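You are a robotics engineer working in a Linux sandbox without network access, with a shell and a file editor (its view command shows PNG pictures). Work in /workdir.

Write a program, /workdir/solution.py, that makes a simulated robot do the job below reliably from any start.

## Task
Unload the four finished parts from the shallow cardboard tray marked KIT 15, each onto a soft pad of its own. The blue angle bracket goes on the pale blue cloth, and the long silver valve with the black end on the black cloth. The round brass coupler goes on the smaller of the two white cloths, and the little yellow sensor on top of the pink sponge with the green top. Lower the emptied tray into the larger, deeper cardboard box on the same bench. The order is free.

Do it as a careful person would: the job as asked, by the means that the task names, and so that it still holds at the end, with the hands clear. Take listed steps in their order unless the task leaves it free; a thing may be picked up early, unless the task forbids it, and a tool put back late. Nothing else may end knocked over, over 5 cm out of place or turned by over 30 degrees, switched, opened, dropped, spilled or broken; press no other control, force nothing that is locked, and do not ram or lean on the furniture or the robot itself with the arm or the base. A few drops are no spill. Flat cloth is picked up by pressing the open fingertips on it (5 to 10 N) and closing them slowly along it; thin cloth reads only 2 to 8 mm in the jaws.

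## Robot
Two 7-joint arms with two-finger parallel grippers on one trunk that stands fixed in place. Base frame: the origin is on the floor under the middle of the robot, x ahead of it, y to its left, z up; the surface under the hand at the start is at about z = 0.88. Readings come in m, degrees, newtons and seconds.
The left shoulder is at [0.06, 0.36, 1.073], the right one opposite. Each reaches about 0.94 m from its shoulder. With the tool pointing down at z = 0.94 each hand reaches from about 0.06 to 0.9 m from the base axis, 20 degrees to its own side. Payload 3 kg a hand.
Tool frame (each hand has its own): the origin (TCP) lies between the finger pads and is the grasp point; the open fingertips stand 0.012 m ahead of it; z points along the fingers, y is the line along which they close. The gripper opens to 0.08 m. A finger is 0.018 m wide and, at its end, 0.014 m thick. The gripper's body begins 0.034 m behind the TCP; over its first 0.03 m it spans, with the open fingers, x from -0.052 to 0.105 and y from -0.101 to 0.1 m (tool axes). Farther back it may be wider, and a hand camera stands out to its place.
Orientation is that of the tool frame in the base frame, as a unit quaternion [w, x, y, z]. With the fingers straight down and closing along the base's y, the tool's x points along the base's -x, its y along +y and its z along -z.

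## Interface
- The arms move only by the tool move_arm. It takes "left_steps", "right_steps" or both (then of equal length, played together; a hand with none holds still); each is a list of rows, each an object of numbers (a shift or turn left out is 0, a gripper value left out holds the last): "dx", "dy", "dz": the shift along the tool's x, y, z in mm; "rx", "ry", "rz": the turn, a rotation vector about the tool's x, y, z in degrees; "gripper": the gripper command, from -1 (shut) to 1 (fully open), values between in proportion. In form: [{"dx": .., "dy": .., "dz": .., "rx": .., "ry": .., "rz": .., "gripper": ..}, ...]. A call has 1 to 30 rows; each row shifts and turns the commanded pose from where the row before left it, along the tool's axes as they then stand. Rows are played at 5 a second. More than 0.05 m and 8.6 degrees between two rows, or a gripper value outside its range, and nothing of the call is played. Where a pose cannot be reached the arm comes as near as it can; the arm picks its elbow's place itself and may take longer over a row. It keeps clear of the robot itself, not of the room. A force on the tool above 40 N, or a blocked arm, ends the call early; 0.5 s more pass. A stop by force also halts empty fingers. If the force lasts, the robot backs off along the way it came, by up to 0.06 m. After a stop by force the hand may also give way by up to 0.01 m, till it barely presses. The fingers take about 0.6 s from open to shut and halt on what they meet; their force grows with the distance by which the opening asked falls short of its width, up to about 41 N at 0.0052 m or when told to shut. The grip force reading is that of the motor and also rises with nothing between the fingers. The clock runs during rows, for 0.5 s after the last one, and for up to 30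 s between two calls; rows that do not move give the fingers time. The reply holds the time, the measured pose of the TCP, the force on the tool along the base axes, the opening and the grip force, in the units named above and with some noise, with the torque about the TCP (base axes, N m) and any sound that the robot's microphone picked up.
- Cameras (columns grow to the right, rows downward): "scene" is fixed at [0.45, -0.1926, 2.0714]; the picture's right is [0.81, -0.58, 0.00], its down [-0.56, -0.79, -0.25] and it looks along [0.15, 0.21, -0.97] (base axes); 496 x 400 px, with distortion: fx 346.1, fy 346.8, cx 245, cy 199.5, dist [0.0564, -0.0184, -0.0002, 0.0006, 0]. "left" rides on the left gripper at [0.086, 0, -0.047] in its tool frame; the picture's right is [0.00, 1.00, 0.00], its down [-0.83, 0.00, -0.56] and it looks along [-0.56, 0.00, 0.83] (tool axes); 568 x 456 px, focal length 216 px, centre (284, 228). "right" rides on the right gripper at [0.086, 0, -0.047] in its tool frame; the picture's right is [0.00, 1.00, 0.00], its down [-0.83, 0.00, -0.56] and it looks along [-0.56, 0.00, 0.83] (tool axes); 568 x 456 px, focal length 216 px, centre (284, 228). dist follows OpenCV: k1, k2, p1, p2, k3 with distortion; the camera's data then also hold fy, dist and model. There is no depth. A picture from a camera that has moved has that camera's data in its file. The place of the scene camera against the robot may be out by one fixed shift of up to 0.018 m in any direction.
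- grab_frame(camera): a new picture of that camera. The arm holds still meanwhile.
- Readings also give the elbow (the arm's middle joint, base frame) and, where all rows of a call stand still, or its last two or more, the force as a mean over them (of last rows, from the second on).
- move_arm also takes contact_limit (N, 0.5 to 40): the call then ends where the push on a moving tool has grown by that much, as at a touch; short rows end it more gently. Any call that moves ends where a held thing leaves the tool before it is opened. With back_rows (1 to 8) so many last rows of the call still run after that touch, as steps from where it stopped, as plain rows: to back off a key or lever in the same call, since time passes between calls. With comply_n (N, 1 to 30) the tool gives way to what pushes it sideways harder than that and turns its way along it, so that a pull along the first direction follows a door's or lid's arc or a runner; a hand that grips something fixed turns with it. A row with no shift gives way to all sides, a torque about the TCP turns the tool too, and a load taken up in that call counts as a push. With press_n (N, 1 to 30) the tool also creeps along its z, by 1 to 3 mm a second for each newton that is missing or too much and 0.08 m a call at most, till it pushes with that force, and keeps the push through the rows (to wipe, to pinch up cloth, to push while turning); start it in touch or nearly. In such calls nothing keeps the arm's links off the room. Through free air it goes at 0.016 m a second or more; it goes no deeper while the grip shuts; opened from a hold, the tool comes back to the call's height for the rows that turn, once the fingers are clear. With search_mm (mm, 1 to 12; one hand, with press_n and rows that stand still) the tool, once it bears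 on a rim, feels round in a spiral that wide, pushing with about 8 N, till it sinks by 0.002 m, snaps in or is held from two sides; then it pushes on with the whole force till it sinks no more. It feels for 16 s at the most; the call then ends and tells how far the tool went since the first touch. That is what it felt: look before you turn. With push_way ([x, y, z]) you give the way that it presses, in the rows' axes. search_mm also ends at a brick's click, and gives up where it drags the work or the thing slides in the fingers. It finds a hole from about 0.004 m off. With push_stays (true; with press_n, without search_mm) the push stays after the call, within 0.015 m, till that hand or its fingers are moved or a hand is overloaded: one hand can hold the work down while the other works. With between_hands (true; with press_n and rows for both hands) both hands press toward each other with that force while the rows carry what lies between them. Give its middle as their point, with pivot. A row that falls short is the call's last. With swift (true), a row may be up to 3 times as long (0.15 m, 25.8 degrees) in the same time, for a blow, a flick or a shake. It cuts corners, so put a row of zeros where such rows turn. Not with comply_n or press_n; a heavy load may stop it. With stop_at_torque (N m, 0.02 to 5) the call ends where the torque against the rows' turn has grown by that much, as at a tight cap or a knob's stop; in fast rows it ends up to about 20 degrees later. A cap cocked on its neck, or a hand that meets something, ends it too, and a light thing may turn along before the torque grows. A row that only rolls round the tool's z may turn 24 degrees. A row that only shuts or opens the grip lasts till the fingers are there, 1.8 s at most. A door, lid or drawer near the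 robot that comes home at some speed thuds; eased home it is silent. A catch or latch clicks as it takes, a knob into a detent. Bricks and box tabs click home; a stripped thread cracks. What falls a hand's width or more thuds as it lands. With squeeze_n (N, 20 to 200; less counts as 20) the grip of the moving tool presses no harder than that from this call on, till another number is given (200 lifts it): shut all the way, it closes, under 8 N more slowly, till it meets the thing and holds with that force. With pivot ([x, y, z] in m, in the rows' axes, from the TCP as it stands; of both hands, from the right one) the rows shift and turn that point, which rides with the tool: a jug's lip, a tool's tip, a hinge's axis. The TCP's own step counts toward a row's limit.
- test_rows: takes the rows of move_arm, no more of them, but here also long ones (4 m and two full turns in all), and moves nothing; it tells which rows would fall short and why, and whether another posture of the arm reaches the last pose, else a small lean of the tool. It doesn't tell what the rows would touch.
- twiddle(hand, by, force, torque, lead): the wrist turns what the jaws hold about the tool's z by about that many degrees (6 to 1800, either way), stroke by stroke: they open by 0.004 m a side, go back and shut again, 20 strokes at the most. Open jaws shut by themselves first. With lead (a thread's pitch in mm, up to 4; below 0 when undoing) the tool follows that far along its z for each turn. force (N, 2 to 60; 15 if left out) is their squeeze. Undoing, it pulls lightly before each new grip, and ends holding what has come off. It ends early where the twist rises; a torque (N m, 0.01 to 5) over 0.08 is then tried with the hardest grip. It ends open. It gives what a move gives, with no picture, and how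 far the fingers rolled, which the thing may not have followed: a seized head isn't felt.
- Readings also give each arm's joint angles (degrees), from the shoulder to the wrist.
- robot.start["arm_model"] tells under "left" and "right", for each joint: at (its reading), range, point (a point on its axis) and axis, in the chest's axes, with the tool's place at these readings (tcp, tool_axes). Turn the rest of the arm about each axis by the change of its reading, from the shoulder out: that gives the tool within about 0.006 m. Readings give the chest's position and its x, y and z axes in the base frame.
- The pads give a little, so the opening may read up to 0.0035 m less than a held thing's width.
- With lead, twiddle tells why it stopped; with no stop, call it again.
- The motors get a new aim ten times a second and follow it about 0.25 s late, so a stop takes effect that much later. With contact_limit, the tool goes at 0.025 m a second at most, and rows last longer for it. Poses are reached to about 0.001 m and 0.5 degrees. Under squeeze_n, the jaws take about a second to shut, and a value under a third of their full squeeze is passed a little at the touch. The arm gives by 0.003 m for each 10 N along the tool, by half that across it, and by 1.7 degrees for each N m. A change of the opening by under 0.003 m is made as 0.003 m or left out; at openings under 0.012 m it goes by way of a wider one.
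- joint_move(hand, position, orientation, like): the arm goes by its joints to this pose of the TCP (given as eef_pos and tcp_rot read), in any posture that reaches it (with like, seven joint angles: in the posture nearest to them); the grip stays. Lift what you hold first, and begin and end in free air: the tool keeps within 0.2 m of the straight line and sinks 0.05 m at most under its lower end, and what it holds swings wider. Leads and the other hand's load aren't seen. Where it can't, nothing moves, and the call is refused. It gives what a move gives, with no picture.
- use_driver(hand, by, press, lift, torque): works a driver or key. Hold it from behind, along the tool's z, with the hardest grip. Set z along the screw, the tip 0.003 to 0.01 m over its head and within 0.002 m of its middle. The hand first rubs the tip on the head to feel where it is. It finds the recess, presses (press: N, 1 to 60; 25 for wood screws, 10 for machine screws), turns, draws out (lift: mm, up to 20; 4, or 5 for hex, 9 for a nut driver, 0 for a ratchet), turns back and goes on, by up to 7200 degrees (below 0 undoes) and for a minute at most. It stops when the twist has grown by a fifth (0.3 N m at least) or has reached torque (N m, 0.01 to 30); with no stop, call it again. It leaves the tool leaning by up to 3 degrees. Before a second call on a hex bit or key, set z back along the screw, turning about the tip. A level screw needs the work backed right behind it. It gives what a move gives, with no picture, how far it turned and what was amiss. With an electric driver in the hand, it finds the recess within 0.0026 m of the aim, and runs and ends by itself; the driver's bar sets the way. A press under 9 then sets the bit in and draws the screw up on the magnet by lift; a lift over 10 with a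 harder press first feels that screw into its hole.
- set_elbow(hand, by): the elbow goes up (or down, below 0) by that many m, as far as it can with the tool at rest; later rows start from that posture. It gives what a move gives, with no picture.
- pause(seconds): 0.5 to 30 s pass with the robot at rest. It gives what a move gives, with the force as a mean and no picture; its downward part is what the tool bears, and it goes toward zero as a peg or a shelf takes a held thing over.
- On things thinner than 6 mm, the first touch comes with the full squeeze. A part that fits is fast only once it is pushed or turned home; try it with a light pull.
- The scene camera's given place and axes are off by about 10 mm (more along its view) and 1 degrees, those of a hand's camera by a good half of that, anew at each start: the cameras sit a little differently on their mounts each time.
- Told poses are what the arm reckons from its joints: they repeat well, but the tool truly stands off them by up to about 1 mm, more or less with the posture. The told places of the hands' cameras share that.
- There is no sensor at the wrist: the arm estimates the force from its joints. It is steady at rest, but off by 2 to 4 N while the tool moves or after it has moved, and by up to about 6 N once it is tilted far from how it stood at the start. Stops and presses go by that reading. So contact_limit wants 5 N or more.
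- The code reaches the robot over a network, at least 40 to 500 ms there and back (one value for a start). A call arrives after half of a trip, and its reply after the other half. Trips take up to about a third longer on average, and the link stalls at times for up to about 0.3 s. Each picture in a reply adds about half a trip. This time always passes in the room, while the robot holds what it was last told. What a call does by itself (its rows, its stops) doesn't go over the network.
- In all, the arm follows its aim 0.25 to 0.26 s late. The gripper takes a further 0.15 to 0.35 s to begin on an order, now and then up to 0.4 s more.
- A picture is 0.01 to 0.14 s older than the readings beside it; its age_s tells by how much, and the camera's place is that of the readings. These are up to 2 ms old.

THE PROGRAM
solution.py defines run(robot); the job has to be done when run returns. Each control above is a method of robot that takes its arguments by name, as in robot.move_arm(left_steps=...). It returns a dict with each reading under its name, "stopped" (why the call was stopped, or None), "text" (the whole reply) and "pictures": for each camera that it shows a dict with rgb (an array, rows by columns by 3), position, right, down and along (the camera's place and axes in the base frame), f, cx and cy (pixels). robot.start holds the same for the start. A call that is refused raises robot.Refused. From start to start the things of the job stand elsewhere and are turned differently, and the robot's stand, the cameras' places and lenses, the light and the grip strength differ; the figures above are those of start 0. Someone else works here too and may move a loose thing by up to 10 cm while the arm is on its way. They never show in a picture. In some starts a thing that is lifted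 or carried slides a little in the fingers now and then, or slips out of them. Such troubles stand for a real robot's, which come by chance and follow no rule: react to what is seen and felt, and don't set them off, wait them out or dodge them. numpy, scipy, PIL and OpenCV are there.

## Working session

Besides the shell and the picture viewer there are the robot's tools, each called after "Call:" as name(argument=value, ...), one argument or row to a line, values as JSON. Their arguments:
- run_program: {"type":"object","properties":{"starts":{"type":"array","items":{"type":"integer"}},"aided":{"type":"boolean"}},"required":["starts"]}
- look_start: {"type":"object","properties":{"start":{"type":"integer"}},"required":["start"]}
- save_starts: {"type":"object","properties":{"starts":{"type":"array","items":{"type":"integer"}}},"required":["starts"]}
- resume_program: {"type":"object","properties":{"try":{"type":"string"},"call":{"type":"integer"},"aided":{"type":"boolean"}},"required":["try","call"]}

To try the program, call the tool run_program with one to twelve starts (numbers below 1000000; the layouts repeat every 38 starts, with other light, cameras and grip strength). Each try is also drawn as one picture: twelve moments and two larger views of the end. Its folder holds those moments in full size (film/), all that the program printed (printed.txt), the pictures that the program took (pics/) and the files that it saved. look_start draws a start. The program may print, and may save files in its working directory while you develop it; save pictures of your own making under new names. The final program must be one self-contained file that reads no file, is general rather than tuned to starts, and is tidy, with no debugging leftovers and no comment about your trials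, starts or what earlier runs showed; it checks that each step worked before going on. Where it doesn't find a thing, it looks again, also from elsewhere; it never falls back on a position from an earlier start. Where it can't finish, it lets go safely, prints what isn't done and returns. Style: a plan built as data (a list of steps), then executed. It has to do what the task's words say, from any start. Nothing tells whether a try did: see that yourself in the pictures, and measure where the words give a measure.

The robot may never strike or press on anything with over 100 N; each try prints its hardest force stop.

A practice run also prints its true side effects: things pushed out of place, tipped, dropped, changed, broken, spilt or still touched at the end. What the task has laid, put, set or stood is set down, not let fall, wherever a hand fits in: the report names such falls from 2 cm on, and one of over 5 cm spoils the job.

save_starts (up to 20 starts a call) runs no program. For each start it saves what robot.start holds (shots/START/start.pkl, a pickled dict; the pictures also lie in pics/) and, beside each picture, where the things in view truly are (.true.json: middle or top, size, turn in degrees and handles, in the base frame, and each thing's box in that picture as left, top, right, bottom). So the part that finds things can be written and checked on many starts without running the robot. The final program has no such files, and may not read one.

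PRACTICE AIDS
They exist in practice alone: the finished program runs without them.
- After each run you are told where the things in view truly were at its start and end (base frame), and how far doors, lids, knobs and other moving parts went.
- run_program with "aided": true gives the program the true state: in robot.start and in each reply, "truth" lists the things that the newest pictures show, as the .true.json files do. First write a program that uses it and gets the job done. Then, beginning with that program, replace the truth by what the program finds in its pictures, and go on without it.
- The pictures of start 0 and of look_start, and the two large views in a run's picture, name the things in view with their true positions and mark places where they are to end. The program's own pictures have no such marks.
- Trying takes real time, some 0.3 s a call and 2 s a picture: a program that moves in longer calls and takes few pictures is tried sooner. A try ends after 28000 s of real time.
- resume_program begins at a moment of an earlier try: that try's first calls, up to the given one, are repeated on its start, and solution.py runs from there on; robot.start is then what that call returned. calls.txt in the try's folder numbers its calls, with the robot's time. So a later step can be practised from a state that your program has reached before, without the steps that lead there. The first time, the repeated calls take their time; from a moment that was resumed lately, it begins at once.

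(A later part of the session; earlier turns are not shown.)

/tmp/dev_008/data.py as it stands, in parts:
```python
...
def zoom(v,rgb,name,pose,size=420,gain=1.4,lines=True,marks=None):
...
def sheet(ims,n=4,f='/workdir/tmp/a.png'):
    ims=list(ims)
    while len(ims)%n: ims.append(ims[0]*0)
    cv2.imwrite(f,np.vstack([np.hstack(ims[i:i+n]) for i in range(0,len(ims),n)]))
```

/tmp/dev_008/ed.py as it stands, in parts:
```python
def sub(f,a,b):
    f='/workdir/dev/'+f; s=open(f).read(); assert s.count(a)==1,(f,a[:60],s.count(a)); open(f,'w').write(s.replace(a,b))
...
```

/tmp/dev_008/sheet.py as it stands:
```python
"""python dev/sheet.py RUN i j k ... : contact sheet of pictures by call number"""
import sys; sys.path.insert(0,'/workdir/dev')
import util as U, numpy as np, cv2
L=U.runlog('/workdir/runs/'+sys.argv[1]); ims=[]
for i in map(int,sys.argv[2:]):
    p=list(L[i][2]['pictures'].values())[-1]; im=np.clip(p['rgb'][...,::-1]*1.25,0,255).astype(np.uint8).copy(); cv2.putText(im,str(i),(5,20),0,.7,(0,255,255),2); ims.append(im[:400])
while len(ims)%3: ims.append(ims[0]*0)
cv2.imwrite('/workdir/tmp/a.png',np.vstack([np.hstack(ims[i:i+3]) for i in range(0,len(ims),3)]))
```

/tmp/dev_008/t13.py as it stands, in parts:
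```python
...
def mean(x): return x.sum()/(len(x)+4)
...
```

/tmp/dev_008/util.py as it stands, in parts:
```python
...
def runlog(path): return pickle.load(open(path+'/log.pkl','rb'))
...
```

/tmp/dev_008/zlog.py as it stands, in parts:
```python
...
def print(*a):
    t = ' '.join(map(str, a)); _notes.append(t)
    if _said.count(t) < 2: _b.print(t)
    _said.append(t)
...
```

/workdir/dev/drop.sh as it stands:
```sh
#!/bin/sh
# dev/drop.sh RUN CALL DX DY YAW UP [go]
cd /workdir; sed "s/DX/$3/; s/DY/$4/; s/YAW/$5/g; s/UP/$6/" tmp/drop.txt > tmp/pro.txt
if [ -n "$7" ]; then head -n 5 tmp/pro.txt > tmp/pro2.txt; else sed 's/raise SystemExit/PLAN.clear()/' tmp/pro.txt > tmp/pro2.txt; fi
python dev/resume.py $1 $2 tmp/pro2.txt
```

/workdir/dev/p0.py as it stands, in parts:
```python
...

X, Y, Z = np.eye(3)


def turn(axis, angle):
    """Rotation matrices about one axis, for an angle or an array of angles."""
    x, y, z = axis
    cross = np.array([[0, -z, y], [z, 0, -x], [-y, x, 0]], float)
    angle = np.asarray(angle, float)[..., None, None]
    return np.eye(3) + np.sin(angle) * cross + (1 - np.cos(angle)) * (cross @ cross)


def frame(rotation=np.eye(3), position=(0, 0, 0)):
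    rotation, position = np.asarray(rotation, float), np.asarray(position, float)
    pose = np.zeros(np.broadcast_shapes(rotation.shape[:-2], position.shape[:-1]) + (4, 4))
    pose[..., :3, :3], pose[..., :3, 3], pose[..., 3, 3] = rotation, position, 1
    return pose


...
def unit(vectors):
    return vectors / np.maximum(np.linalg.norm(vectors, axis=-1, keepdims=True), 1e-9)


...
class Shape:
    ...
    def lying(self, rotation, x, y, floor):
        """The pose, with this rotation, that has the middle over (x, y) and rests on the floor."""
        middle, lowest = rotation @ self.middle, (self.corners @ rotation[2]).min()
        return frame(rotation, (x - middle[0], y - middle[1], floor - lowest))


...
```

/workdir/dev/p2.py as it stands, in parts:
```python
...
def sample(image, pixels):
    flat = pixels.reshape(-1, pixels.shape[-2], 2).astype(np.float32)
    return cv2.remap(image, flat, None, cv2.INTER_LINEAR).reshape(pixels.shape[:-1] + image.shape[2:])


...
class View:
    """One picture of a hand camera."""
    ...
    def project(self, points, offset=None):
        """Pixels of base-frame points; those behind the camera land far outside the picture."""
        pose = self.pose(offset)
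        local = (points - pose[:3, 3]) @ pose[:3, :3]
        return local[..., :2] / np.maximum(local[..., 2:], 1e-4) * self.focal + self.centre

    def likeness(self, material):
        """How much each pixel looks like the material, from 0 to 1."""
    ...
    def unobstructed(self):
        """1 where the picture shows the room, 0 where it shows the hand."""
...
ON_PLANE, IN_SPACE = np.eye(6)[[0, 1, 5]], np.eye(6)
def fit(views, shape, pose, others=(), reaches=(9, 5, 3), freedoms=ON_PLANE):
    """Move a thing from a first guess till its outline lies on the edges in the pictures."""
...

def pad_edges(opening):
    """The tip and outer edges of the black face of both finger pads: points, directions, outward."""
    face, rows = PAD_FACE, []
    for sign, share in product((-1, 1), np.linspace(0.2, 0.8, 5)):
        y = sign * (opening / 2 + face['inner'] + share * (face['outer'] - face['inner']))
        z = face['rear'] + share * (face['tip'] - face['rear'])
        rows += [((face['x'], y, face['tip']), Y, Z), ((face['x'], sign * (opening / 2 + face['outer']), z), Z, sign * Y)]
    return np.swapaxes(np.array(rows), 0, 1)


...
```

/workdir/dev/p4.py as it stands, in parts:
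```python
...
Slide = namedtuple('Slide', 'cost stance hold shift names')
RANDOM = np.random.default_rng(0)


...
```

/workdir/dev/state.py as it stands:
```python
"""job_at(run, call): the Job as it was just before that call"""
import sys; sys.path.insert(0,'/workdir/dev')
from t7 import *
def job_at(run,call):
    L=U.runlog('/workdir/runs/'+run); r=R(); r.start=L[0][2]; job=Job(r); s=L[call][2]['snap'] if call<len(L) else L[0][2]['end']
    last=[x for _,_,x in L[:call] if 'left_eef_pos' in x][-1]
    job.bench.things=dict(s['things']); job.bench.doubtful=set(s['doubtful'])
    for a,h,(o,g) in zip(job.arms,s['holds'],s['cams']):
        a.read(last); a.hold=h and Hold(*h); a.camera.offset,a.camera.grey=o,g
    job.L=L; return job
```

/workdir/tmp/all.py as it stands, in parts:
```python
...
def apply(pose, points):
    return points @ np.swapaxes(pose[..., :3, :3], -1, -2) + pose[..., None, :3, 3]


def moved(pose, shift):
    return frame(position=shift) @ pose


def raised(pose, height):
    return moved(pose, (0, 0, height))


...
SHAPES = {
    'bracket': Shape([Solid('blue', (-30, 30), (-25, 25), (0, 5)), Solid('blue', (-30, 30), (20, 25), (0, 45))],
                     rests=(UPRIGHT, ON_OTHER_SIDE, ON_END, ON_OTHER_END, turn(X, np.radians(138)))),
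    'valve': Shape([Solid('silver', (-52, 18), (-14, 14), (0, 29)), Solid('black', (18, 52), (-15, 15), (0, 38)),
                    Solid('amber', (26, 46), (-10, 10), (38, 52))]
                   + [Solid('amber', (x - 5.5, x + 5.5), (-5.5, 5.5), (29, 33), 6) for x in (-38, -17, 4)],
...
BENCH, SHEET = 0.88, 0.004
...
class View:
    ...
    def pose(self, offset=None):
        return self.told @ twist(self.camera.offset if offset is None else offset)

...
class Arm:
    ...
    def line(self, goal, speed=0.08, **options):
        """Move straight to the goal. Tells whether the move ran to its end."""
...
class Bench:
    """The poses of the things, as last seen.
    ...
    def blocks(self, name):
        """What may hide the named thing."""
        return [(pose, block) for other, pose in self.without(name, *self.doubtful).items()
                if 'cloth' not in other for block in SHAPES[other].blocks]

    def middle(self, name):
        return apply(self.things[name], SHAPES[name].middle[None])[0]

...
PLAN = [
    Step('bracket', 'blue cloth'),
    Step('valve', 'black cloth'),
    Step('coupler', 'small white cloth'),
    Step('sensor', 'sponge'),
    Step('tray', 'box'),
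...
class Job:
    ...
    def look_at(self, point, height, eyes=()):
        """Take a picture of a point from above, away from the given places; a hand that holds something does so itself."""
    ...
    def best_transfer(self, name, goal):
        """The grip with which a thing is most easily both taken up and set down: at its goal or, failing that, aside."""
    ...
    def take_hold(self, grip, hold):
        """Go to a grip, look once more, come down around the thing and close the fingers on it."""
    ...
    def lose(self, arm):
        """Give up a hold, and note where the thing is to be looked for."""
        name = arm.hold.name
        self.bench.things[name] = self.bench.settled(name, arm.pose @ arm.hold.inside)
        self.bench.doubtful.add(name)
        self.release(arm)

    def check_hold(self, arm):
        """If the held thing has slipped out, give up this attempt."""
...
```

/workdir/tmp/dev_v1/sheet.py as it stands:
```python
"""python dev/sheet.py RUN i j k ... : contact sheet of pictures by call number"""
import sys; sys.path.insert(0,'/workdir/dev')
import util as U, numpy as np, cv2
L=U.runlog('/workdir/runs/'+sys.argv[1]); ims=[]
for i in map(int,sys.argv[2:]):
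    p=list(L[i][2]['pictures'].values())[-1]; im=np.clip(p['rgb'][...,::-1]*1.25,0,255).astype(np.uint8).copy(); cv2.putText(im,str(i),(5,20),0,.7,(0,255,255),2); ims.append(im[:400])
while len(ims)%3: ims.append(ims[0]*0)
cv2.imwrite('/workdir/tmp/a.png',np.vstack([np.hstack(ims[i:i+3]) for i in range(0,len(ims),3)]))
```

Call:
resume_program(
  try="010_start0",
  call=97,
  aided=true,
)

```text
start 0: the program ran to its end; ended at 213 s after 12 calls; force stops 0; side effects: none; picture: runs/012_start0/film.png
truly, at the start (base frame, m): angle bracket middle [0.663, -0.037, 0.906], turned 90.0 degrees; test square middle [0.4, -0.06, 0.88], its own corners [[0.293, 0.053, 0.88], [0.287, -0.166, 0.88], [0.507, -0.173, 0.88], [0.513, 0.047, 0.88]], 100% lying open; solenoid valve middle [0.741, 0.078, 0.904], turned 90.0 degrees; test square middle [0.4, 0.21, 0.88], its own corners [[0.3, 0.33, 0.88], [0.28, 0.111, 0.88], [0.499, 0.091, 0.88], [0.519, 0.31, 0.88]], 100% lying open; air coupler middle [0.666, 0.073, 0.903], turned 90.0 degrees; shop rag middle [0.357, -0.318, 0.881], its own corners [[0.442, -0.394, 0.881], [0.433, -0.237, 0.881], [0.276, -0.243, 0.881], [0.285, -0.4, 0.881]], 100% lying open; proximity sensor middle [0.738, -0.032, 0.895], turned 90.0 degrees; scouring sponge middle [0.854, -0.009, 0.896]; kit box middle [0.7, 0.022, 0.902], turned 90.0 degrees; shipping box middle [0.769, 0.451, 0.925], turned -61.0 degrees; mixer hood middle [0.61, -0.5, 1.083], turned to -0.0 degrees (shut 0.0, open 80.0); ink mixer speed dial middle [0.496, -0.415, 0.936], turned to -0.0 degrees (shut 0.0, open 60.0); mixer turntable middle [0.64, -0.5, 0.992], turned to 0.0 degrees (shut 0.0, open 360.0); test square middle [0.4, 0.48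, 0.88], its own corners [[0.285, 0.585, 0.88], [0.295, 0.365, 0.88], [0.515, 0.375, 0.88], [0.505, 0.595, 0.88]], 100% lying open
truly, at the end (base frame, m): angle bracket middle [0.404, -0.061, 0.903], turned 73.0 degrees; test square middle [0.4, -0.06, 0.88], its own corners [[0.293, 0.053, 0.88], [0.287, -0.166, 0.88], [0.507, -0.173, 0.88], [0.513, 0.047, 0.88]], 100% lying open; solenoid valve middle [0.402, 0.21, 0.9], turned 85.0 degrees; test square middle [0.4, 0.21, 0.88], its own corners [[0.3, 0.33, 0.88], [0.28, 0.111, 0.88], [0.499, 0.091, 0.88], [0.519, 0.31, 0.88]], 100% lying open; air coupler middle [0.357, -0.315, 0.9], turned 95.0 degrees; shop rag middle [0.357, -0.318, 0.881], its own corners [[0.442, -0.394, 0.881], [0.433, -0.237, 0.881], [0.276, -0.243, 0.881], [0.285, -0.4, 0.881]], 100% lying open; proximity sensor middle [0.853, -0.008, 0.923], turned 23.0 degrees; scouring sponge middle [0.854, -0.009, 0.896]; kit box middle [0.719, 0.055, 0.902], turned 90.0 degrees; shipping box middle [0.769, 0.451, 0.925], turned -61.0 degrees; mixer hood middle [0.61, -0.5, 1.083], turned to -0.0 degrees (shut 0.0, open 80.0); ink mixer mix button middle [0.502, -0.585, 0.944], slid to -0.0 (shut 0.0, open 0.004); ink mixer speed dial middle [0.496, -0.415, 0.936], turned to -0.0 degrees (shut 0.0, open 60.0); test square middle [0.4, 0.48, 0.88], its own corners [[0.285, 0.585, 0.88], [0.295, 0.365, 0.88], [0.515, 0.375, 0.88], [0.505, 0.595, 0.88]], 100% lying open; mixer turntable middle [0.64, -0.5, 0.992], turned to 0.0 degrees (shut 0.0, open 360.0); ink batch tub middle [0.402, -0.751, 0.936], turned -95.0 degrees
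truly, parts that move: mixer hood turns from 0 (shut) to 80 (open) degrees: -0 at the start, -0 to -0 on the way, -0 at the end; ink mixer speed dial turns from 0 (shut) to 60 (open) degrees: -0 at the start, -0 to -0 on the way, -0 at the end; mixer turntable turns from 0 (shut) to 360 (open) degrees: 0 at the start, 0 to 0 on the way, 0 at the end; ink mixer mix button slides from 0 (shut) to 4 (open) mm: -0 at the start, -0 to -0 on the way, -0 at the end
cpu 0.9
```

```bash
cd /workdir && python dev/tr.py 012_start0 | grep -v '^ *->' | head -20; python - <<'E'
import sys; sys.path.insert(0,'/workdir/dev')
import util as U
L=U.runlog('/workdir/runs/012_start0')
for n,k,r in L[1:5]: print(r['text'][:300].replace('\n',' | ')); print()
E
```

```text
1 m l 195 0.612 0.021 1.060 o3.6 _survey 
2 m l 196 0.652 0.098 1.059 o0.0 " the held thing left the t
3 m l 198 0.652 0.098 1.060 o18.0 _survey/lose/release/set_fingers 
4 m l 199 0.652 0.098 1.060 o18.0 _survey/lose/release 
5 j l 201 0.701 0.075 1.174 o18.0 _survey/look_at 
6 m l 203 0.701 0.075 1.175 o79.5 _survey/look_at/set_fingers 
7 pic l _survey/look_at
8 j l 208 0.720 0.098 1.174 o79.5 " 
9 pic l "
10 j l 210 0.692 0.181 1.174 o79.5 " 
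11 pic l "
12 j l 213 0.360 0.500 1.210 o79.5 withdraw/park 
time_s: 195.3 | left_eef_pos: [0.6124, 0.0215, 1.0599] | left_tcp_rot: [-0.001, 0.707, 0.708, -0.003] | left_wrist_force: [-0.9, -1.0, -2.1] | left_torque: [-0.02, 0.06, -0.19] | left_opening: 0.0036 | left_gripper_force: 41.3 | left_joint angles: [28.5, 18.0, 3.4, 96.0, -0.8, 66.1, -57.9] | left_elbow: [0.212, 0.2

time_s: 196.4 | left_eef_pos: [0.652, 0.0978, 1.0592] | left_tcp_rot: [0.001, 0.706, 0.708, -0.003] | left_wrist_force: [-0.8, -0.3, -0.5] | left_torque: [-0.15, -0.13, 0.13] | left_opening: 0.0 | left_gripper_force: 32.1 | left_joint angles: [22.8, 17.8, 1.1, 96.4, 0.0, 65.9, -65.9] | left_elbow: [0.2209, 0.2901, 

time_s: 197.7 | left_eef_pos: [0.6518, 0.0978, 1.0596] | left_tcp_rot: [0.001, 0.707, 0.708, -0.002] | left_wrist_force: [0.8, -0.2, 0.0] | left_mean force: [0.64, -0.04, -0.09] | left_torque: [0.0, 0.15, 0.11] | left_opening: 0.018 | left_gripper_force: 0.1 | left_joint angles: [22.8, 17.8, 1.1, 96.4, -0.1, 65.8, 

time_s: 198.6 | left_eef_pos: [0.6518, 0.0978, 1.0596] | left_tcp_rot: [0.001, 0.707, 0.708, -0.002] | left_wrist_force: [0.8, -0.2, 0.0] | left_mean force: [0.79, -0.16, 0.07] | left_torque: [0.0, 0.15, 0.1] | left_opening: 0.018 | left_gripper_force: 0.1 | left_joint angles: [22.8, 17.8, 1.1, 96.4, -0.1, 65.8, -6
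```

Call:
resume_program(
  try="010_start0",
  call=97,
  aided=true,
)

```text
start 0: the program ran to its end; ended at 214 s after 12 calls; force stops 0; side effects: kit box was dropped, not set down; kit box was let fall 7 cm into its place; picture: runs/013_start0/film.png
truly, at the start (base frame, m): angle bracket middle [0.663, -0.037, 0.906], turned 90.0 degrees; test square middle [0.4, -0.06, 0.88], its own corners [[0.293, 0.053, 0.88], [0.287, -0.166, 0.88], [0.507, -0.173, 0.88], [0.513, 0.047, 0.88]], 100% lying open; solenoid valve middle [0.741, 0.078, 0.904], turned 90.0 degrees; test square middle [0.4, 0.21, 0.88], its own corners [[0.3, 0.33, 0.88], [0.28, 0.111, 0.88], [0.499, 0.091, 0.88], [0.519, 0.31, 0.88]], 100% lying open; air coupler middle [0.666, 0.073, 0.903], turned 90.0 degrees; shop rag middle [0.357, -0.318, 0.881], its own corners [[0.442, -0.394, 0.881], [0.433, -0.237, 0.881], [0.276, -0.243, 0.881], [0.285, -0.4, 0.881]], 100% lying open; proximity sensor middle [0.738, -0.032, 0.895], turned 90.0 degrees; scouring sponge middle [0.854, -0.009, 0.896]; kit box middle [0.7, 0.022, 0.902], turned 90.0 degrees; shipping box middle [0.769, 0.451, 0.925], turned -61.0 degrees; mixer hood middle [0.61, -0.5, 1.083], turned to -0.0 degrees (shut 0.0, open 80.0); ink mixer speed dial middle [0.496, -0.415, 0.936], turned to -0.0 degrees (shut 0.0, open 60.0); mixer turntable middle [0.64, -0.5, 0.992], turned to 0.0 degrees (shut 0.0, open 360.0); test square middle [0.4, 0.48, 0.88], its own corners [[0.285, 0.585, 0.88], [0.295, 0.365, 0.88], [0.515, 0.375, 0.88], [0.505, 0.595, 0.88]], 100% lying open
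truly, at the end (base frame, m): angle bracket middle [0.404, -0.061, 0.903], turned 73.0 degrees; test square middle [0.4, -0.06, 0.88], its own corners [[0.293, 0.053, 0.88], [0.287, -0.166, 0.88], [0.507, -0.173, 0.88], [0.513, 0.047, 0.88]], 100% lying open; solenoid valve middle [0.402, 0.21, 0.9], turned 85.0 degrees; test square middle [0.4, 0.21, 0.88], its own corners [[0.3, 0.33, 0.88], [0.28, 0.111, 0.88], [0.499, 0.091, 0.88], [0.519, 0.31, 0.88]], 100% lying open; air coupler middle [0.357, -0.315, 0.9], turned 95.0 degrees; shop rag middle [0.357, -0.318, 0.881], its own corners [[0.442, -0.394, 0.881], [0.433, -0.237, 0.881], [0.276, -0.243, 0.881], [0.285, -0.4, 0.881]], 100% lying open; proximity sensor middle [0.853, -0.008, 0.923], turned 23.0 degrees; scouring sponge middle [0.854, -0.009, 0.896]; kit box middle [0.862, 0.287, 0.974], turned 90.0 degrees; shipping box middle [0.769, 0.451, 0.925], turned -61.0 degrees; mixer hood middle [0.61, -0.5, 1.083], turned to -0.0 degrees (shut 0.0, open 80.0); ink mixer mix button middle [0.502, -0.585, 0.944], slid to -0.0 (shut 0.0, open 0.004); ink mixer speed dial middle [0.496, -0.415, 0.936], turned to -0.0 degrees (shut 0.0, open 60.0); test square middle [0.4, 0.48, 0.88], its own corners [[0.285, 0.585, 0.88], [0.295, 0.365, 0.88], [0.515, 0.375, 0.88], [0.505, 0.595, 0.88]], 100% lying open; mixer turntable middle [0.64, -0.5, 0.992], turned to 0.0 degrees (shut 0.0, open 360.0); ink batch tub middle [0.402, -0.751, 0.936], turned -95.0 degrees
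truly, parts that move: mixer hood turns from 0 (shut) to 80 (open) degrees: -0 at the start, -0 to -0 on the way, -0 at the end; ink mixer speed dial turns from 0 (shut) to 60 (open) degrees: -0 at the start, -0 to -0 on the way, -0 at the end; mixer turntable turns from 0 (shut) to 360 (open) degrees: 0 at the start, 0 to 0 on the way, 0 at the end; ink mixer mix button slides from 0 (shut) to 4 (open) mm: -0 at the start, -0 to -0 on the way, -0 at the end
cpu 1.0
```

```bash
cd /workdir && python dev/tr.py 013_start0 | head -30; python dev/sheet.py 013_start0 7 9 11; python - <<'E'
import sys; sys.path.insert(0,'/workdir/dev')
import util as U
L=U.runlog('/workdir/runs/013_start0')
for t in L[7][2]['truth']:
    if 'box' in t['name']: print(t)
E
```

```text
1 m l 195 0.613 0.021 1.059 o3.6 _survey 
2 m l 198 0.761 0.311 1.061 o3.6 " 
3 m l 199 0.761 0.311 1.061 o17.7 _survey/lose/release/set_fingers 
4 m l 200 0.761 0.311 1.061 o17.7 _survey/lose/release 
5 j l 204 0.753 0.311 1.175 o17.7 _survey/look_at 
6 m l 205 0.753 0.311 1.175 o80.1 _survey/look_at/set_fingers 
7 pic l _survey/look_at
8 j l 207 0.697 0.222 1.174 o80.1 " 
9 pic l "
10 j l 210 0.761 0.157 1.175 o80.1 " 
11 pic l "
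12 j l 214 0.359 0.500 1.210 o80.1 withdraw/park 
{'name': 'kit box', 'centre': [0.862, 0.287, 0.974], 'size': [0.24, 0.18, 0.045], 'yaw': 90.0, 'tilt': 30, 'foot_top_z': [0.88, 1.067]}
{'name': 'shipping box', 'centre': [0.769, 0.451, 0.925], 'size': [0.3, 0.24, 0.09], 'yaw': -61.0, 'tilt': 0, 'foot_top_z': [0.88, 0.97]}
```

View /workdir/tmp/a.png

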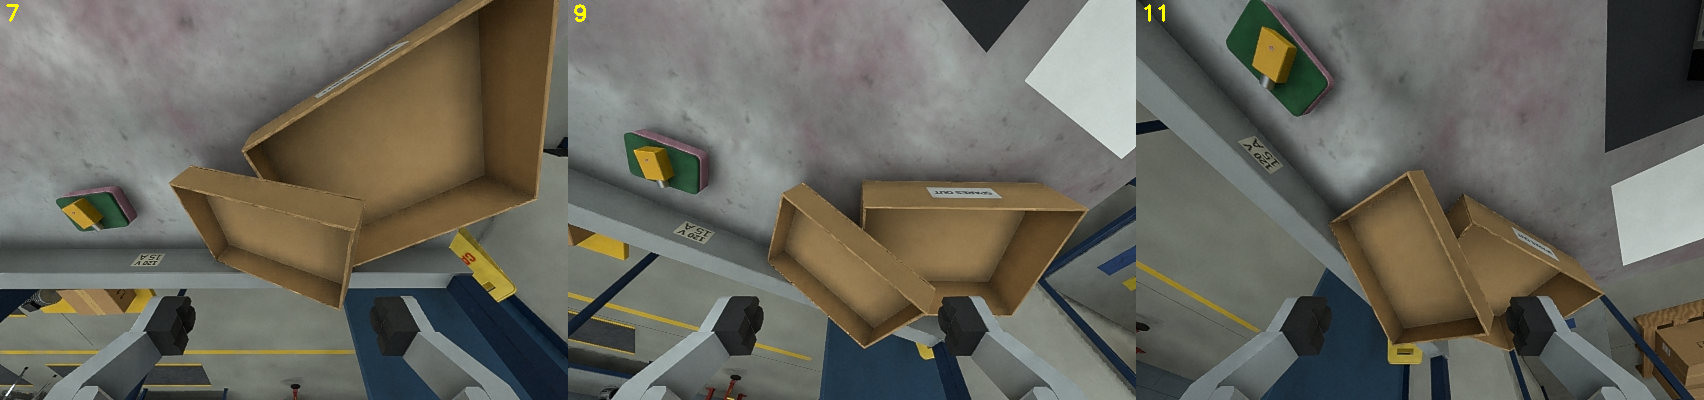

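```bash
cd /workdir; dev/drop.sh 010_start0 97 -0.07 0.03 0 0.02
```

```text
(no output)
```

Call:
resume_program(
  try="010_start0",
  call=97,
  aided=true,
)

```text
start 0: the program ran to its end; ended at 215 s after 12 calls; force stops 0; side effects: kit box was dropped, not set down; kit box was let fall 9 cm into its place; picture: runs/014_start0/film.png
truly, at the start (base frame, m): angle bracket middle [0.663, -0.037, 0.906], turned 90.0 degrees; test square middle [0.4, -0.06, 0.88], its own corners [[0.293, 0.053, 0.88], [0.287, -0.166, 0.88], [0.507, -0.173, 0.88], [0.513, 0.047, 0.88]], 100% lying open; solenoid valve middle [0.741, 0.078, 0.904], turned 90.0 degrees; test square middle [0.4, 0.21, 0.88], its own corners [[0.3, 0.33, 0.88], [0.28, 0.111, 0.88], [0.499, 0.091, 0.88], [0.519, 0.31, 0.88]], 100% lying open; air coupler middle [0.666, 0.073, 0.903], turned 90.0 degrees; shop rag middle [0.357, -0.318, 0.881], its own corners [[0.442, -0.394, 0.881], [0.433, -0.237, 0.881], [0.276, -0.243, 0.881], [0.285, -0.4, 0.881]], 100% lying open; proximity sensor middle [0.738, -0.032, 0.895], turned 90.0 degrees; scouring sponge middle [0.854, -0.009, 0.896]; kit box middle [0.7, 0.022, 0.902], turned 90.0 degrees; shipping box middle [0.769, 0.451, 0.925], turned -61.0 degrees; mixer hood middle [0.61, -0.5, 1.083], turned to -0.0 degrees (shut 0.0, open 80.0); ink mixer speed dial middle [0.496, -0.415, 0.936], turned to -0.0 degrees (shut 0.0, open 60.0); mixer turntable middle [0.64, -0.5, 0.992], turned to 0.0 degrees (shut 0.0, open 360.0); test square middle [0.4, 0.48, 0.88], its own corners [[0.285, 0.585, 0.88], [0.295, 0.365, 0.88], [0.515, 0.375, 0.88], [0.505, 0.595, 0.88]], 100% lying open
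truly, at the end (base frame, m): angle bracket middle [0.404, -0.061, 0.903], turned 73.0 degrees; test square middle [0.4, -0.06, 0.88], its own corners [[0.293, 0.053, 0.88], [0.287, -0.166, 0.88], [0.507, -0.173, 0.88], [0.513, 0.047, 0.88]], 100% lying open; solenoid valve middle [0.402, 0.21, 0.9], turned 85.0 degrees; test square middle [0.4, 0.21, 0.88], its own corners [[0.3, 0.33, 0.88], [0.28, 0.111, 0.88], [0.499, 0.091, 0.88], [0.519, 0.31, 0.88]], 100% lying open; air coupler middle [0.357, -0.315, 0.9], turned 95.0 degrees; shop rag middle [0.357, -0.318, 0.881], its own corners [[0.442, -0.394, 0.881], [0.433, -0.237, 0.881], [0.276, -0.243, 0.881], [0.285, -0.4, 0.881]], 100% lying open; proximity sensor middle [0.853, -0.008, 0.923], turned 23.0 degrees; scouring sponge middle [0.854, -0.009, 0.896]; kit box middle [0.792, 0.409, 0.955], turned 105.0 degrees; shipping box middle [0.769, 0.451, 0.925], turned -61.0 degrees; mixer hood middle [0.61, -0.5, 1.083], turned to -0.0 degrees (shut 0.0, open 80.0); ink mixer mix button middle [0.502, -0.585, 0.944], slid to -0.0 (shut 0.0, open 0.004); ink mixer speed dial middle [0.496, -0.415, 0.936], turned to -0.0 degrees (shut 0.0, open 60.0); test square middle [0.4, 0.48, 0.88], its own corners [[0.285, 0.585, 0.88], [0.295, 0.365, 0.88], [0.515, 0.375, 0.88], [0.505, 0.595, 0.88]], 100% lying open; mixer turntable middle [0.64, -0.5, 0.992], turned to 0.0 degrees (shut 0.0, open 360.0); ink batch tub middle [0.402, -0.751, 0.936], turned -95.0 degrees
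truly, parts that move: mixer hood turns from 0 (shut) to 80 (open) degrees: -0 at the start, -0 to -0 on the way, -0 at the end; ink mixer speed dial turns from 0 (shut) to 60 (open) degrees: -0 at the start, -0 to -0 on the way, -0 at the end; mixer turntable turns from 0 (shut) to 360 (open) degrees: 0 at the start, 0 to 0 on the way, 0 at the end; ink mixer mix button slides from 0 (shut) to 4 (open) mm: -0 at the start, -0 to -0 on the way, -0 at the end
cpu 0.8
```

```bash
cd /workdir && cat > tmp/pd.txt <<'E'
rng=np.random.default_rng(SEED)
for step in PLAN[:4]:
    try:
        t=job.best_transfer(*step); arm=job.take_hold(t.grip,t.hold); arm.line(raised(arm.pose,0.06)); job.check_hold(arm)
        tray=things['tray']; mid=apply(arm.pose@arm.hold.inside,SHAPES[step.thing].middle[None])[0]; loc=apply(np.linalg.inv(tray),mid[None])[0]
        k=int(rng.random()<.4) if step.thing!='valve' else 0; loc[k]=np.sign(loc[k])*((.118,.088)[k]+rng.uniform(-.015,.015)); goal=apply(tray,loc[None])[0]
        if step.thing=='sensor' and rng.random()<.6: goal=apply(things['sponge'],np.array([[0,.035,0]]))[0]; goal[2]=mid[2]
        arm.line(moved(arm.pose,goal-mid),speed=.15); arm.hold=arm.hold._replace(opening=.08); job.lose(arm)
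        eyes=[]
        for _ in range(2):
            v=job.look_at(goal*(1,1,0)+(BENCH+.05)*Z,0.17+SHAPES[step.thing].radius*.8,eyes); eyes.append(v.pose()[:3,3])
    except Trouble as e: print(e)
PLAN.clear()
E
sed 's/SEED/1/' tmp/pd.txt > tmp/pro.txt; python dev/tr.py 010_start0 0 10; python dev/resume.py 010_start0 7 tmp/pro.txt
```

```text
1 m l 3 0.504 0.352 1.250 o80.1 survey 
2 pic l "
3 pic r "
4 m l 6 0.504 0.351 1.250 o80.1 " 
5 pic l "
6 pic r "
7 m l 9 0.503 0.352 1.250 o80.1 " 
      -> bracket(0.643,-0.035 tilted)e20
8 j r 25 0.360 -0.500 1.210 o80.1 survey/find/look_at/park 
9 j l 28 0.729 0.070 1.101 o80.1 survey/find/look_at 
10 pic l "
```

Call:
resume_program(
  try="010_start0",
  call=7,
  aided=true,
)

```text
start 0: the program ran to its end; ended at 36 s after 15 calls; force stops 0; side effects: bracket was dropped, not set down; picture: runs/015_start0/film.png
truly, at the start (base frame, m): angle bracket middle [0.663, -0.037, 0.906], turned 90.0 degrees; test square middle [0.4, -0.06, 0.88], its own corners [[0.293, 0.053, 0.88], [0.287, -0.166, 0.88], [0.507, -0.173, 0.88], [0.513, 0.047, 0.88]], 100% lying open; solenoid valve middle [0.741, 0.078, 0.904], turned 90.0 degrees; test square middle [0.4, 0.21, 0.88], its own corners [[0.3, 0.33, 0.88], [0.28, 0.111, 0.88], [0.499, 0.091, 0.88], [0.519, 0.31, 0.88]], 100% lying open; air coupler middle [0.666, 0.073, 0.903], turned 90.0 degrees; shop rag middle [0.357, -0.318, 0.881], its own corners [[0.442, -0.394, 0.881], [0.433, -0.237, 0.881], [0.276, -0.243, 0.881], [0.285, -0.4, 0.881]], 100% lying open; proximity sensor middle [0.738, -0.032, 0.895], turned 90.0 degrees; scouring sponge middle [0.854, -0.009, 0.896]; kit box middle [0.7, 0.022, 0.902], turned 90.0 degrees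; shipping box middle [0.769, 0.451, 0.925], turned -61.0 degrees; mixer hood middle [0.61, -0.5, 1.083], turned to -0.0 degrees (shut 0.0, open 80.0); ink mixer speed dial middle [0.496, -0.415, 0.936], turned to -0.0 degrees (shut 0.0, open 60.0); mixer turntable middle [0.64, -0.5, 0.992], turned to 0.0 degrees (shut 0.0, open 360.0); test square middle [0.4, 0.48, 0.88], its own corners [[0.285, 0.585, 0.88], [0.295, 0.365, 0.88], [0.515, 0.375, 0.88], [0.505, 0.595, 0.88]], 100% lying open
truly, at the end (base frame, m): angle bracket middle [0.616, -0.162, 0.905], turned 162.0 degrees; test square middle [0.4, -0.06, 0.88], its own corners [[0.293, 0.053, 0.88], [0.287, -0.166, 0.88], [0.507, -0.173, 0.88], [0.513, 0.047, 0.88]], 100% lying open; solenoid valve middle [0.741, 0.078, 0.904], turned 90.0 degrees; test square middle [0.4, 0.21, 0.88], its own corners [[0.3, 0.33, 0.88], [0.28, 0.111, 0.88], [0.499, 0.091, 0.88], [0.519, 0.31, 0.88]], 100% lying open; air coupler middle [0.666, 0.073, 0.903], turned 90.0 degrees; shop rag middle [0.357, -0.318, 0.881], its own corners [[0.442, -0.394, 0.881], [0.433, -0.237, 0.881], [0.276, -0.243, 0.881], [0.285, -0.4, 0.881]], 100% lying open; proximity sensor middle [0.738, -0.032, 0.895], turned 90.0 degrees; scouring sponge middle [0.854, -0.009, 0.896]; kit box middle [0.7, 0.022, 0.902], turned 90.0 degrees; shipping box middle [0.769, 0.451, 0.925], turned -61.0 degrees; test square middle [0.4, 0.48, 0.88], its own corners [[0.285, 0.585, 0.88], [0.295, 0.365, 0.88], [0.515, 0.375, 0.88], [0.505, 0.595, 0.88]], 100% lying open; ink mixer speed dial middle [0.496, -0.415, 0.936], turned to -0.0 degrees (shut 0.0, open 60.0); mixer hood middle [0.61, -0.5, 1.083], turned to -0.0 degrees (shut 0.0, open 80.0);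 mixer turntable middle [0.64, -0.5, 0.992], turned to 0.0 degrees (shut 0.0, open 360.0)
truly, parts that move: mixer hood turns from 0 (shut) to 80 (open) degrees: -0 at the start, -0 to -0 on the way, -0 at the end; ink mixer speed dial turns from 0 (shut) to 60 (open) degrees: -0 at the start, -0 to -0 on the way, -0 at the end; mixer turntable turns from 0 (shut) to 360 (open) degrees: 0 at the start, 0 to 0 on the way, 0 at the end
Traceback (most recent call last):
  File "solution.py", line 1625, in run
    try: _run(L)
         ~~~~^^^
  File "solution.py", line 1579, in run
    job.survey()
    ~~~~~~~~~~^^
  File "solution.py", line 1644, in _survey
    t=job.best_transfer(*step); arm=job.take_hold(t.grip,t.hold); arm.line(raised(arm.pose,0.06)); job.check_hold(arm)
  File "solution.py", line 1352, in best_transfer
    for grip, hold in grips(arm, self.room(arm), name, self.bench.things[name])]
                                                       ~~~~~~~~~~~~~~~~~^^^^^^
KeyError: 'valve'
cpu 5.9
```

```bash
cd /workdir && python - <<'E'
import sys; sys.path.insert(0,'/workdir/dev')
import util as U, numpy as np, cv2
ims=[]
for run in('014_start0','015_start0'):
    L=U.runlog('/workdir/runs/'+run); P=[r for n,k,r in L if n=='grab_frame'][-3:]
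    for r in P: ims.append(np.clip(list(r['pictures'].values())[-1]['rgb'][:340,:,::-1]*1.25,0,255).astype(np.uint8))
    print([t for t in P[-1]['truth'] if t['name'] in('kit box','angle bracket')])
cv2.imwrite('tmp/a.png',np.vstack([np.hstack(ims[:3]),np.hstack(ims[3:])]))
E
```

```text
[{'name': 'angle bracket', 'centre': [0.404, -0.061, 0.903], 'size': [0.06, 0.05, 0.045], 'yaw': 73.0, 'tilt': 0, 'foot_top_z': [0.88, 0.925]}, {'name': 'kit box', 'centre': [0.792, 0.409, 0.955], 'size': [0.24, 0.18, 0.045], 'yaw': 105.0, 'tilt': 22, 'foot_top_z': [0.884, 1.027]}]
[{'name': 'angle bracket', 'centre': [0.616, -0.162, 0.905], 'size': [0.06, 0.05, 0.045], 'yaw': 162.0, 'tilt': 90, 'foot_top_z': [0.88, 0.93]}, {'name': 'kit box', 'centre': [0.7, 0.022, 0.902], 'size': [0.24, 0.18, 0.045], 'yaw': 90.0, 'tilt': 0, 'foot_top_z': [0.88, 0.925]}]
```

View /workdir/tmp/a.png

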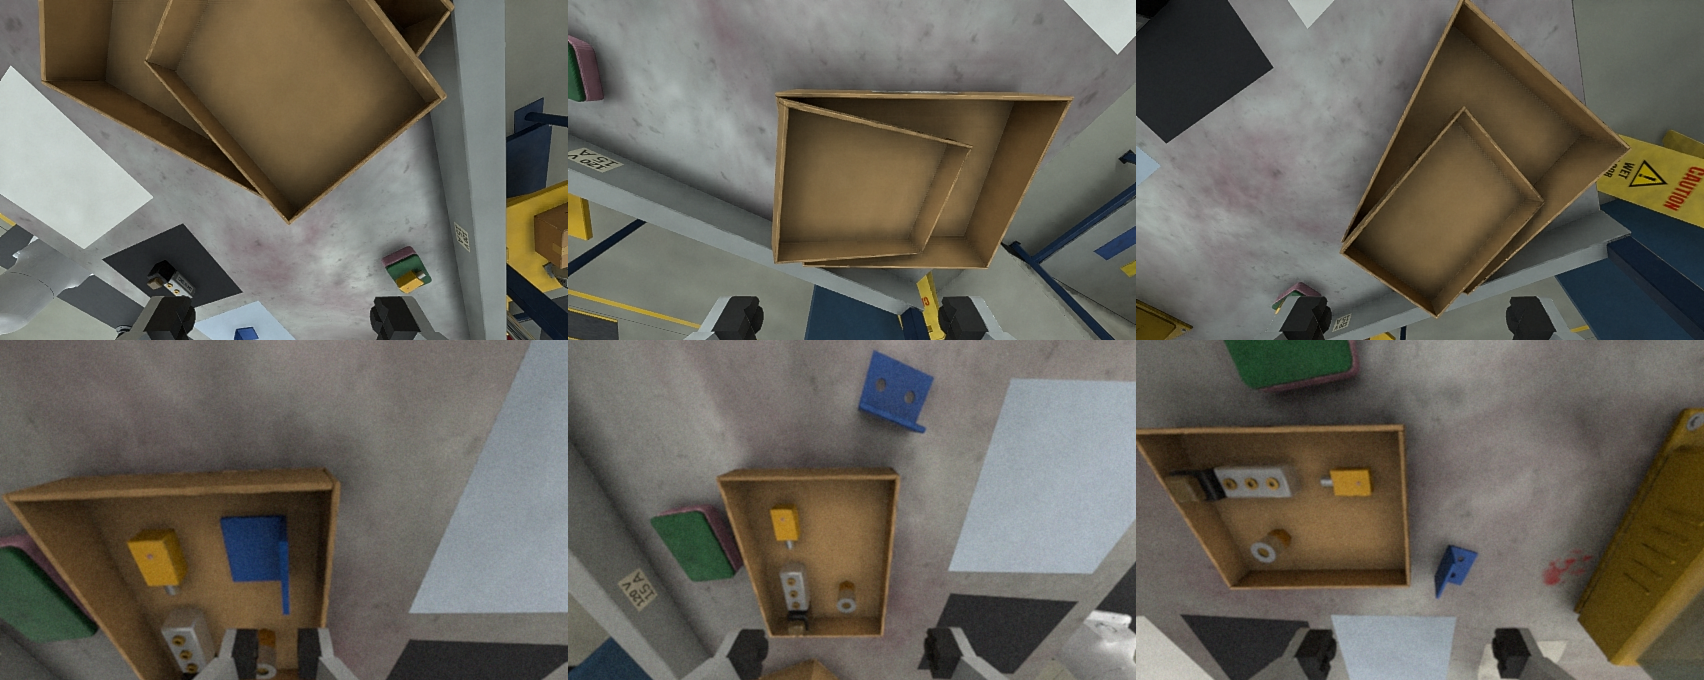

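```bash
cd /workdir && cat > /tmp/e1.py <<'E'
import sys; sys.path.insert(0,'/workdir/dev')
from ed import *
sub('p0.py','''        """The pose, with this rotation, that has the middle over (x, y) and rests on the floor."""
        middle, lowest = rotation @ self.middle, (self.corners @ rotation[2]).min()
        return frame(rotation, (x - middle[0], y - middle[1], floor - lowest))
''','''        """The pose, with this rotation, that has the middle over (x, y) and rests on the floor."""
        middle, lowest = rotation @ self.middle, (rotation[..., 2, :] @ self.corners.T).min(-1)
        return frame(rotation, np.stack([x - middle[..., 0], y - middle[..., 1], floor - lowest], -1))
''')
sub('p4.py','''RANDOM = np.random.default_rng(0)
''','')
sub('p0.py','''X, Y, Z = np.eye(3)
''','''X, Y, Z = np.eye(3)
RANDOM = np.random.default_rng(0)
''')
sub('p2.py','''def pad_edges(opening):''','''def edge_support(view, shape, poses, blur):
    """For many poses of a thing at once, how well its edges follow those in the picture that touch its materials."""
    own = cv2.dilate(np.max([view.likeness(solid.material) for solid in shape.solids], 0), np.ones((3, 3)))
    blur = np.clip(blur * view.focal / np.linalg.norm(poses[0, :3, 3] - view.told[:3, 3]), 1, 12)
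    field = blur * cv2.GaussianBlur(view.directions * (own * view.unobstructed())[..., None], (0, 0), blur)
    edges = np.concatenate(shape.edges)
    edges = edges[::len(edges) // 40]
    pixels, ahead = (view.project(apply(poses, edges[:, 0] + step * edges[:, 1])) for step in (0, 0.001))
    x, y = np.moveaxis(unit(ahead - pixels), -1, 0)
    return (sample(field, pixels.clip(-9, 2000)) * np.stack([y * y - x * x, -2 * x * y], -1)).sum(-1).mean(-1)


def leaning_guesses(views, shape, near, count, size=12000):
    """Likely poses of a thing that fell near a point and may lean on something, by a random search that narrows."""
    tilts = Rotation.from_rotvec(RANDOM.uniform(-0.8, 0.8, (size, 3)) * (1, 1, 0)).as_matrix()
    rotations = tilts @ turn(Z, RANDOM.uniform(0, 2 * np.pi, size)) @ RANDOM.choice(shape.rests, size)
    places = (near + RANDOM.uniform(-1, 1, (size, 3)) * (0.06 + shape.radius / 2)) * (1, 1, 0)
    places[::5, 2] = RANDOM.uniform(0, 0.09, size // 5)
    for spread in (0.2, 0.15, 0.11, 0.08, 0.05, 0.03):
        poses = shape.lying(rotations, *(places + BENCH * Z).T)
        order = np.argsort(-sum(edge_support(view, shape, poses, 0.4 * spread * shape.radius) for view in views))
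        parents = np.repeat(order[:200], 20)
        noise = RANDOM.normal(0, 0.6 * spread, (len(parents), 6))
        rotations = Rotation.from_rotvec(noise[:, 3:]).as_matrix() @ rotations[parents]
        places = places[parents] + noise[:, :3] * shape.radius * (0.6, 0.6, 0.2)
        places[:, 2] = places[:, 2].clip(0, None)
    found = []
    for pose in poses[order[:400]]:
        corners = apply(pose, shape.corners)
        if all(cdist(corners, apply(other, shape.corners)).min(1).max() > 0.2 * shape.radius for other in found):
            found.append(pose)
    return found[:count]


def pad_edges(opening):''')
E
python /tmp/e1.py; cat > dev/t16.py <<'E'
"""leaning search on resumed drop runs"""
import sys; sys.path.insert(0,'/workdir/dev')
from state import *
from data import zoom, sheet
def views_at(run,calls):
    L=U.runlog('/workdir/runs/'+run); job=job_at(run,calls[0]); V=[]
    for c in calls:
        h=L[c][1]['camera']; last=[x for _,_,x in L[:c] if 'left_eef_pos' in x][-1]
        V.append((View(L[c][2]['pictures'][h],job.arms[h=='right'].camera,last[h+'_opening']),L[c][2]['pictures'][h]['rgb']))
    return job,V,{U.NAMES.get(t['name']):t for c in calls for t in L[c][2].get('truth',[])}
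if __name__=='__main__':
  ims=[]
  for run in('013_start0','014_start0'):
    job,V,T=views_at(run,(7,9,11)); n='tray'; sh=SHAPES[n]; b=job.bench; print(run,T[n])
    for idx in([0],[1],[2],[0,1],[0,1,2]):
        vs=[V[i][0] for i in idx]; t=time.process_time(); G=leaning_guesses(vs,sh,b.middle(n),4); t=time.process_time()-t
        S=[fit(vs,sh,g,b.blocks(n),(9,5,3),IN_SPACE) for g in G]
        print(idx,'%.1fs'%t,*['| m%.2f s%.2f e%.0f tilt%.0f'%(s.match,s.seen,1000*np.linalg.norm(apply(s.pose,sh.middle[None])[0]-T[n]['centre']),np.degrees(np.arccos(s.pose[2,2]))) for s in S])
        s=max(S,key=lambda s:s.match); ims.append(zoom(*V[idx[-1]],n,s.pose,330,1.2))
    b2=Bench(); b2.things=dict(b.things); b2.doubtful=set(b.doubtful)
  sheet(ims,5)
E
OMP_NUM_THREADS=1 python dev/t16.py
```

```text
013_start0 {'name': 'kit box', 'centre': [0.862, 0.287, 0.974], 'size': [0.24, 0.18, 0.045], 'yaw': 90.0, 'tilt': 30, 'foot_top_z': [0.88, 1.067]}
[0] 0.2s | m0.88 s0.71 e3 tilt30 | m0.57 s0.80 e39 tilt39 | m0.88 s0.71 e3 tilt30 | m0.57 s0.70 e27 tilt37
[1] 0.2s | m0.89 s0.81 e2 tilt30 | m0.89 s0.81 e2 tilt30 | m0.70 s0.71 e35 tilt26
[2] 0.2s | m0.89 s0.76 e1 tilt30 | m0.72 s0.73 e15 tilt27
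[0, 1] 0.4s | m0.92 s0.81 e3 tilt30 | m0.92 s0.81 e3 tilt30
[0, 1, 2] 0.5s | m0.93 s0.81 e2 tilt30 | m0.93 s0.81 e2 tilt30
014_start0 {'name': 'kit box', 'centre': [0.792, 0.409, 0.955], 'size': [0.24, 0.18, 0.045], 'yaw': 105.0, 'tilt': 22, 'foot_top_z': [0.884, 1.027]}
[0] 0.2s | m0.78 s0.30 e4 tilt20 | m0.79 s0.30 e15 tilt17
[1] 0.2s | m0.78 s0.26 e6 tilt23 | m0.69 s0.23 e29 tilt11 | m0.66 s0.23 e15 tilt15
[2] 0.2s | m0.79 s0.30 e12 tilt20 | m0.77 s0.29 e4 tilt21 | m0.70 s0.25 e27 tilt11
[0, 1] 0.4s | m0.86 s0.30 e2 tilt21 | m0.81 s0.25 e4 tilt17
[0, 1, 2] 0.5s | m0.89 s0.30 e2 tilt21 | m0.69 s0.32 e7 tilt18
```

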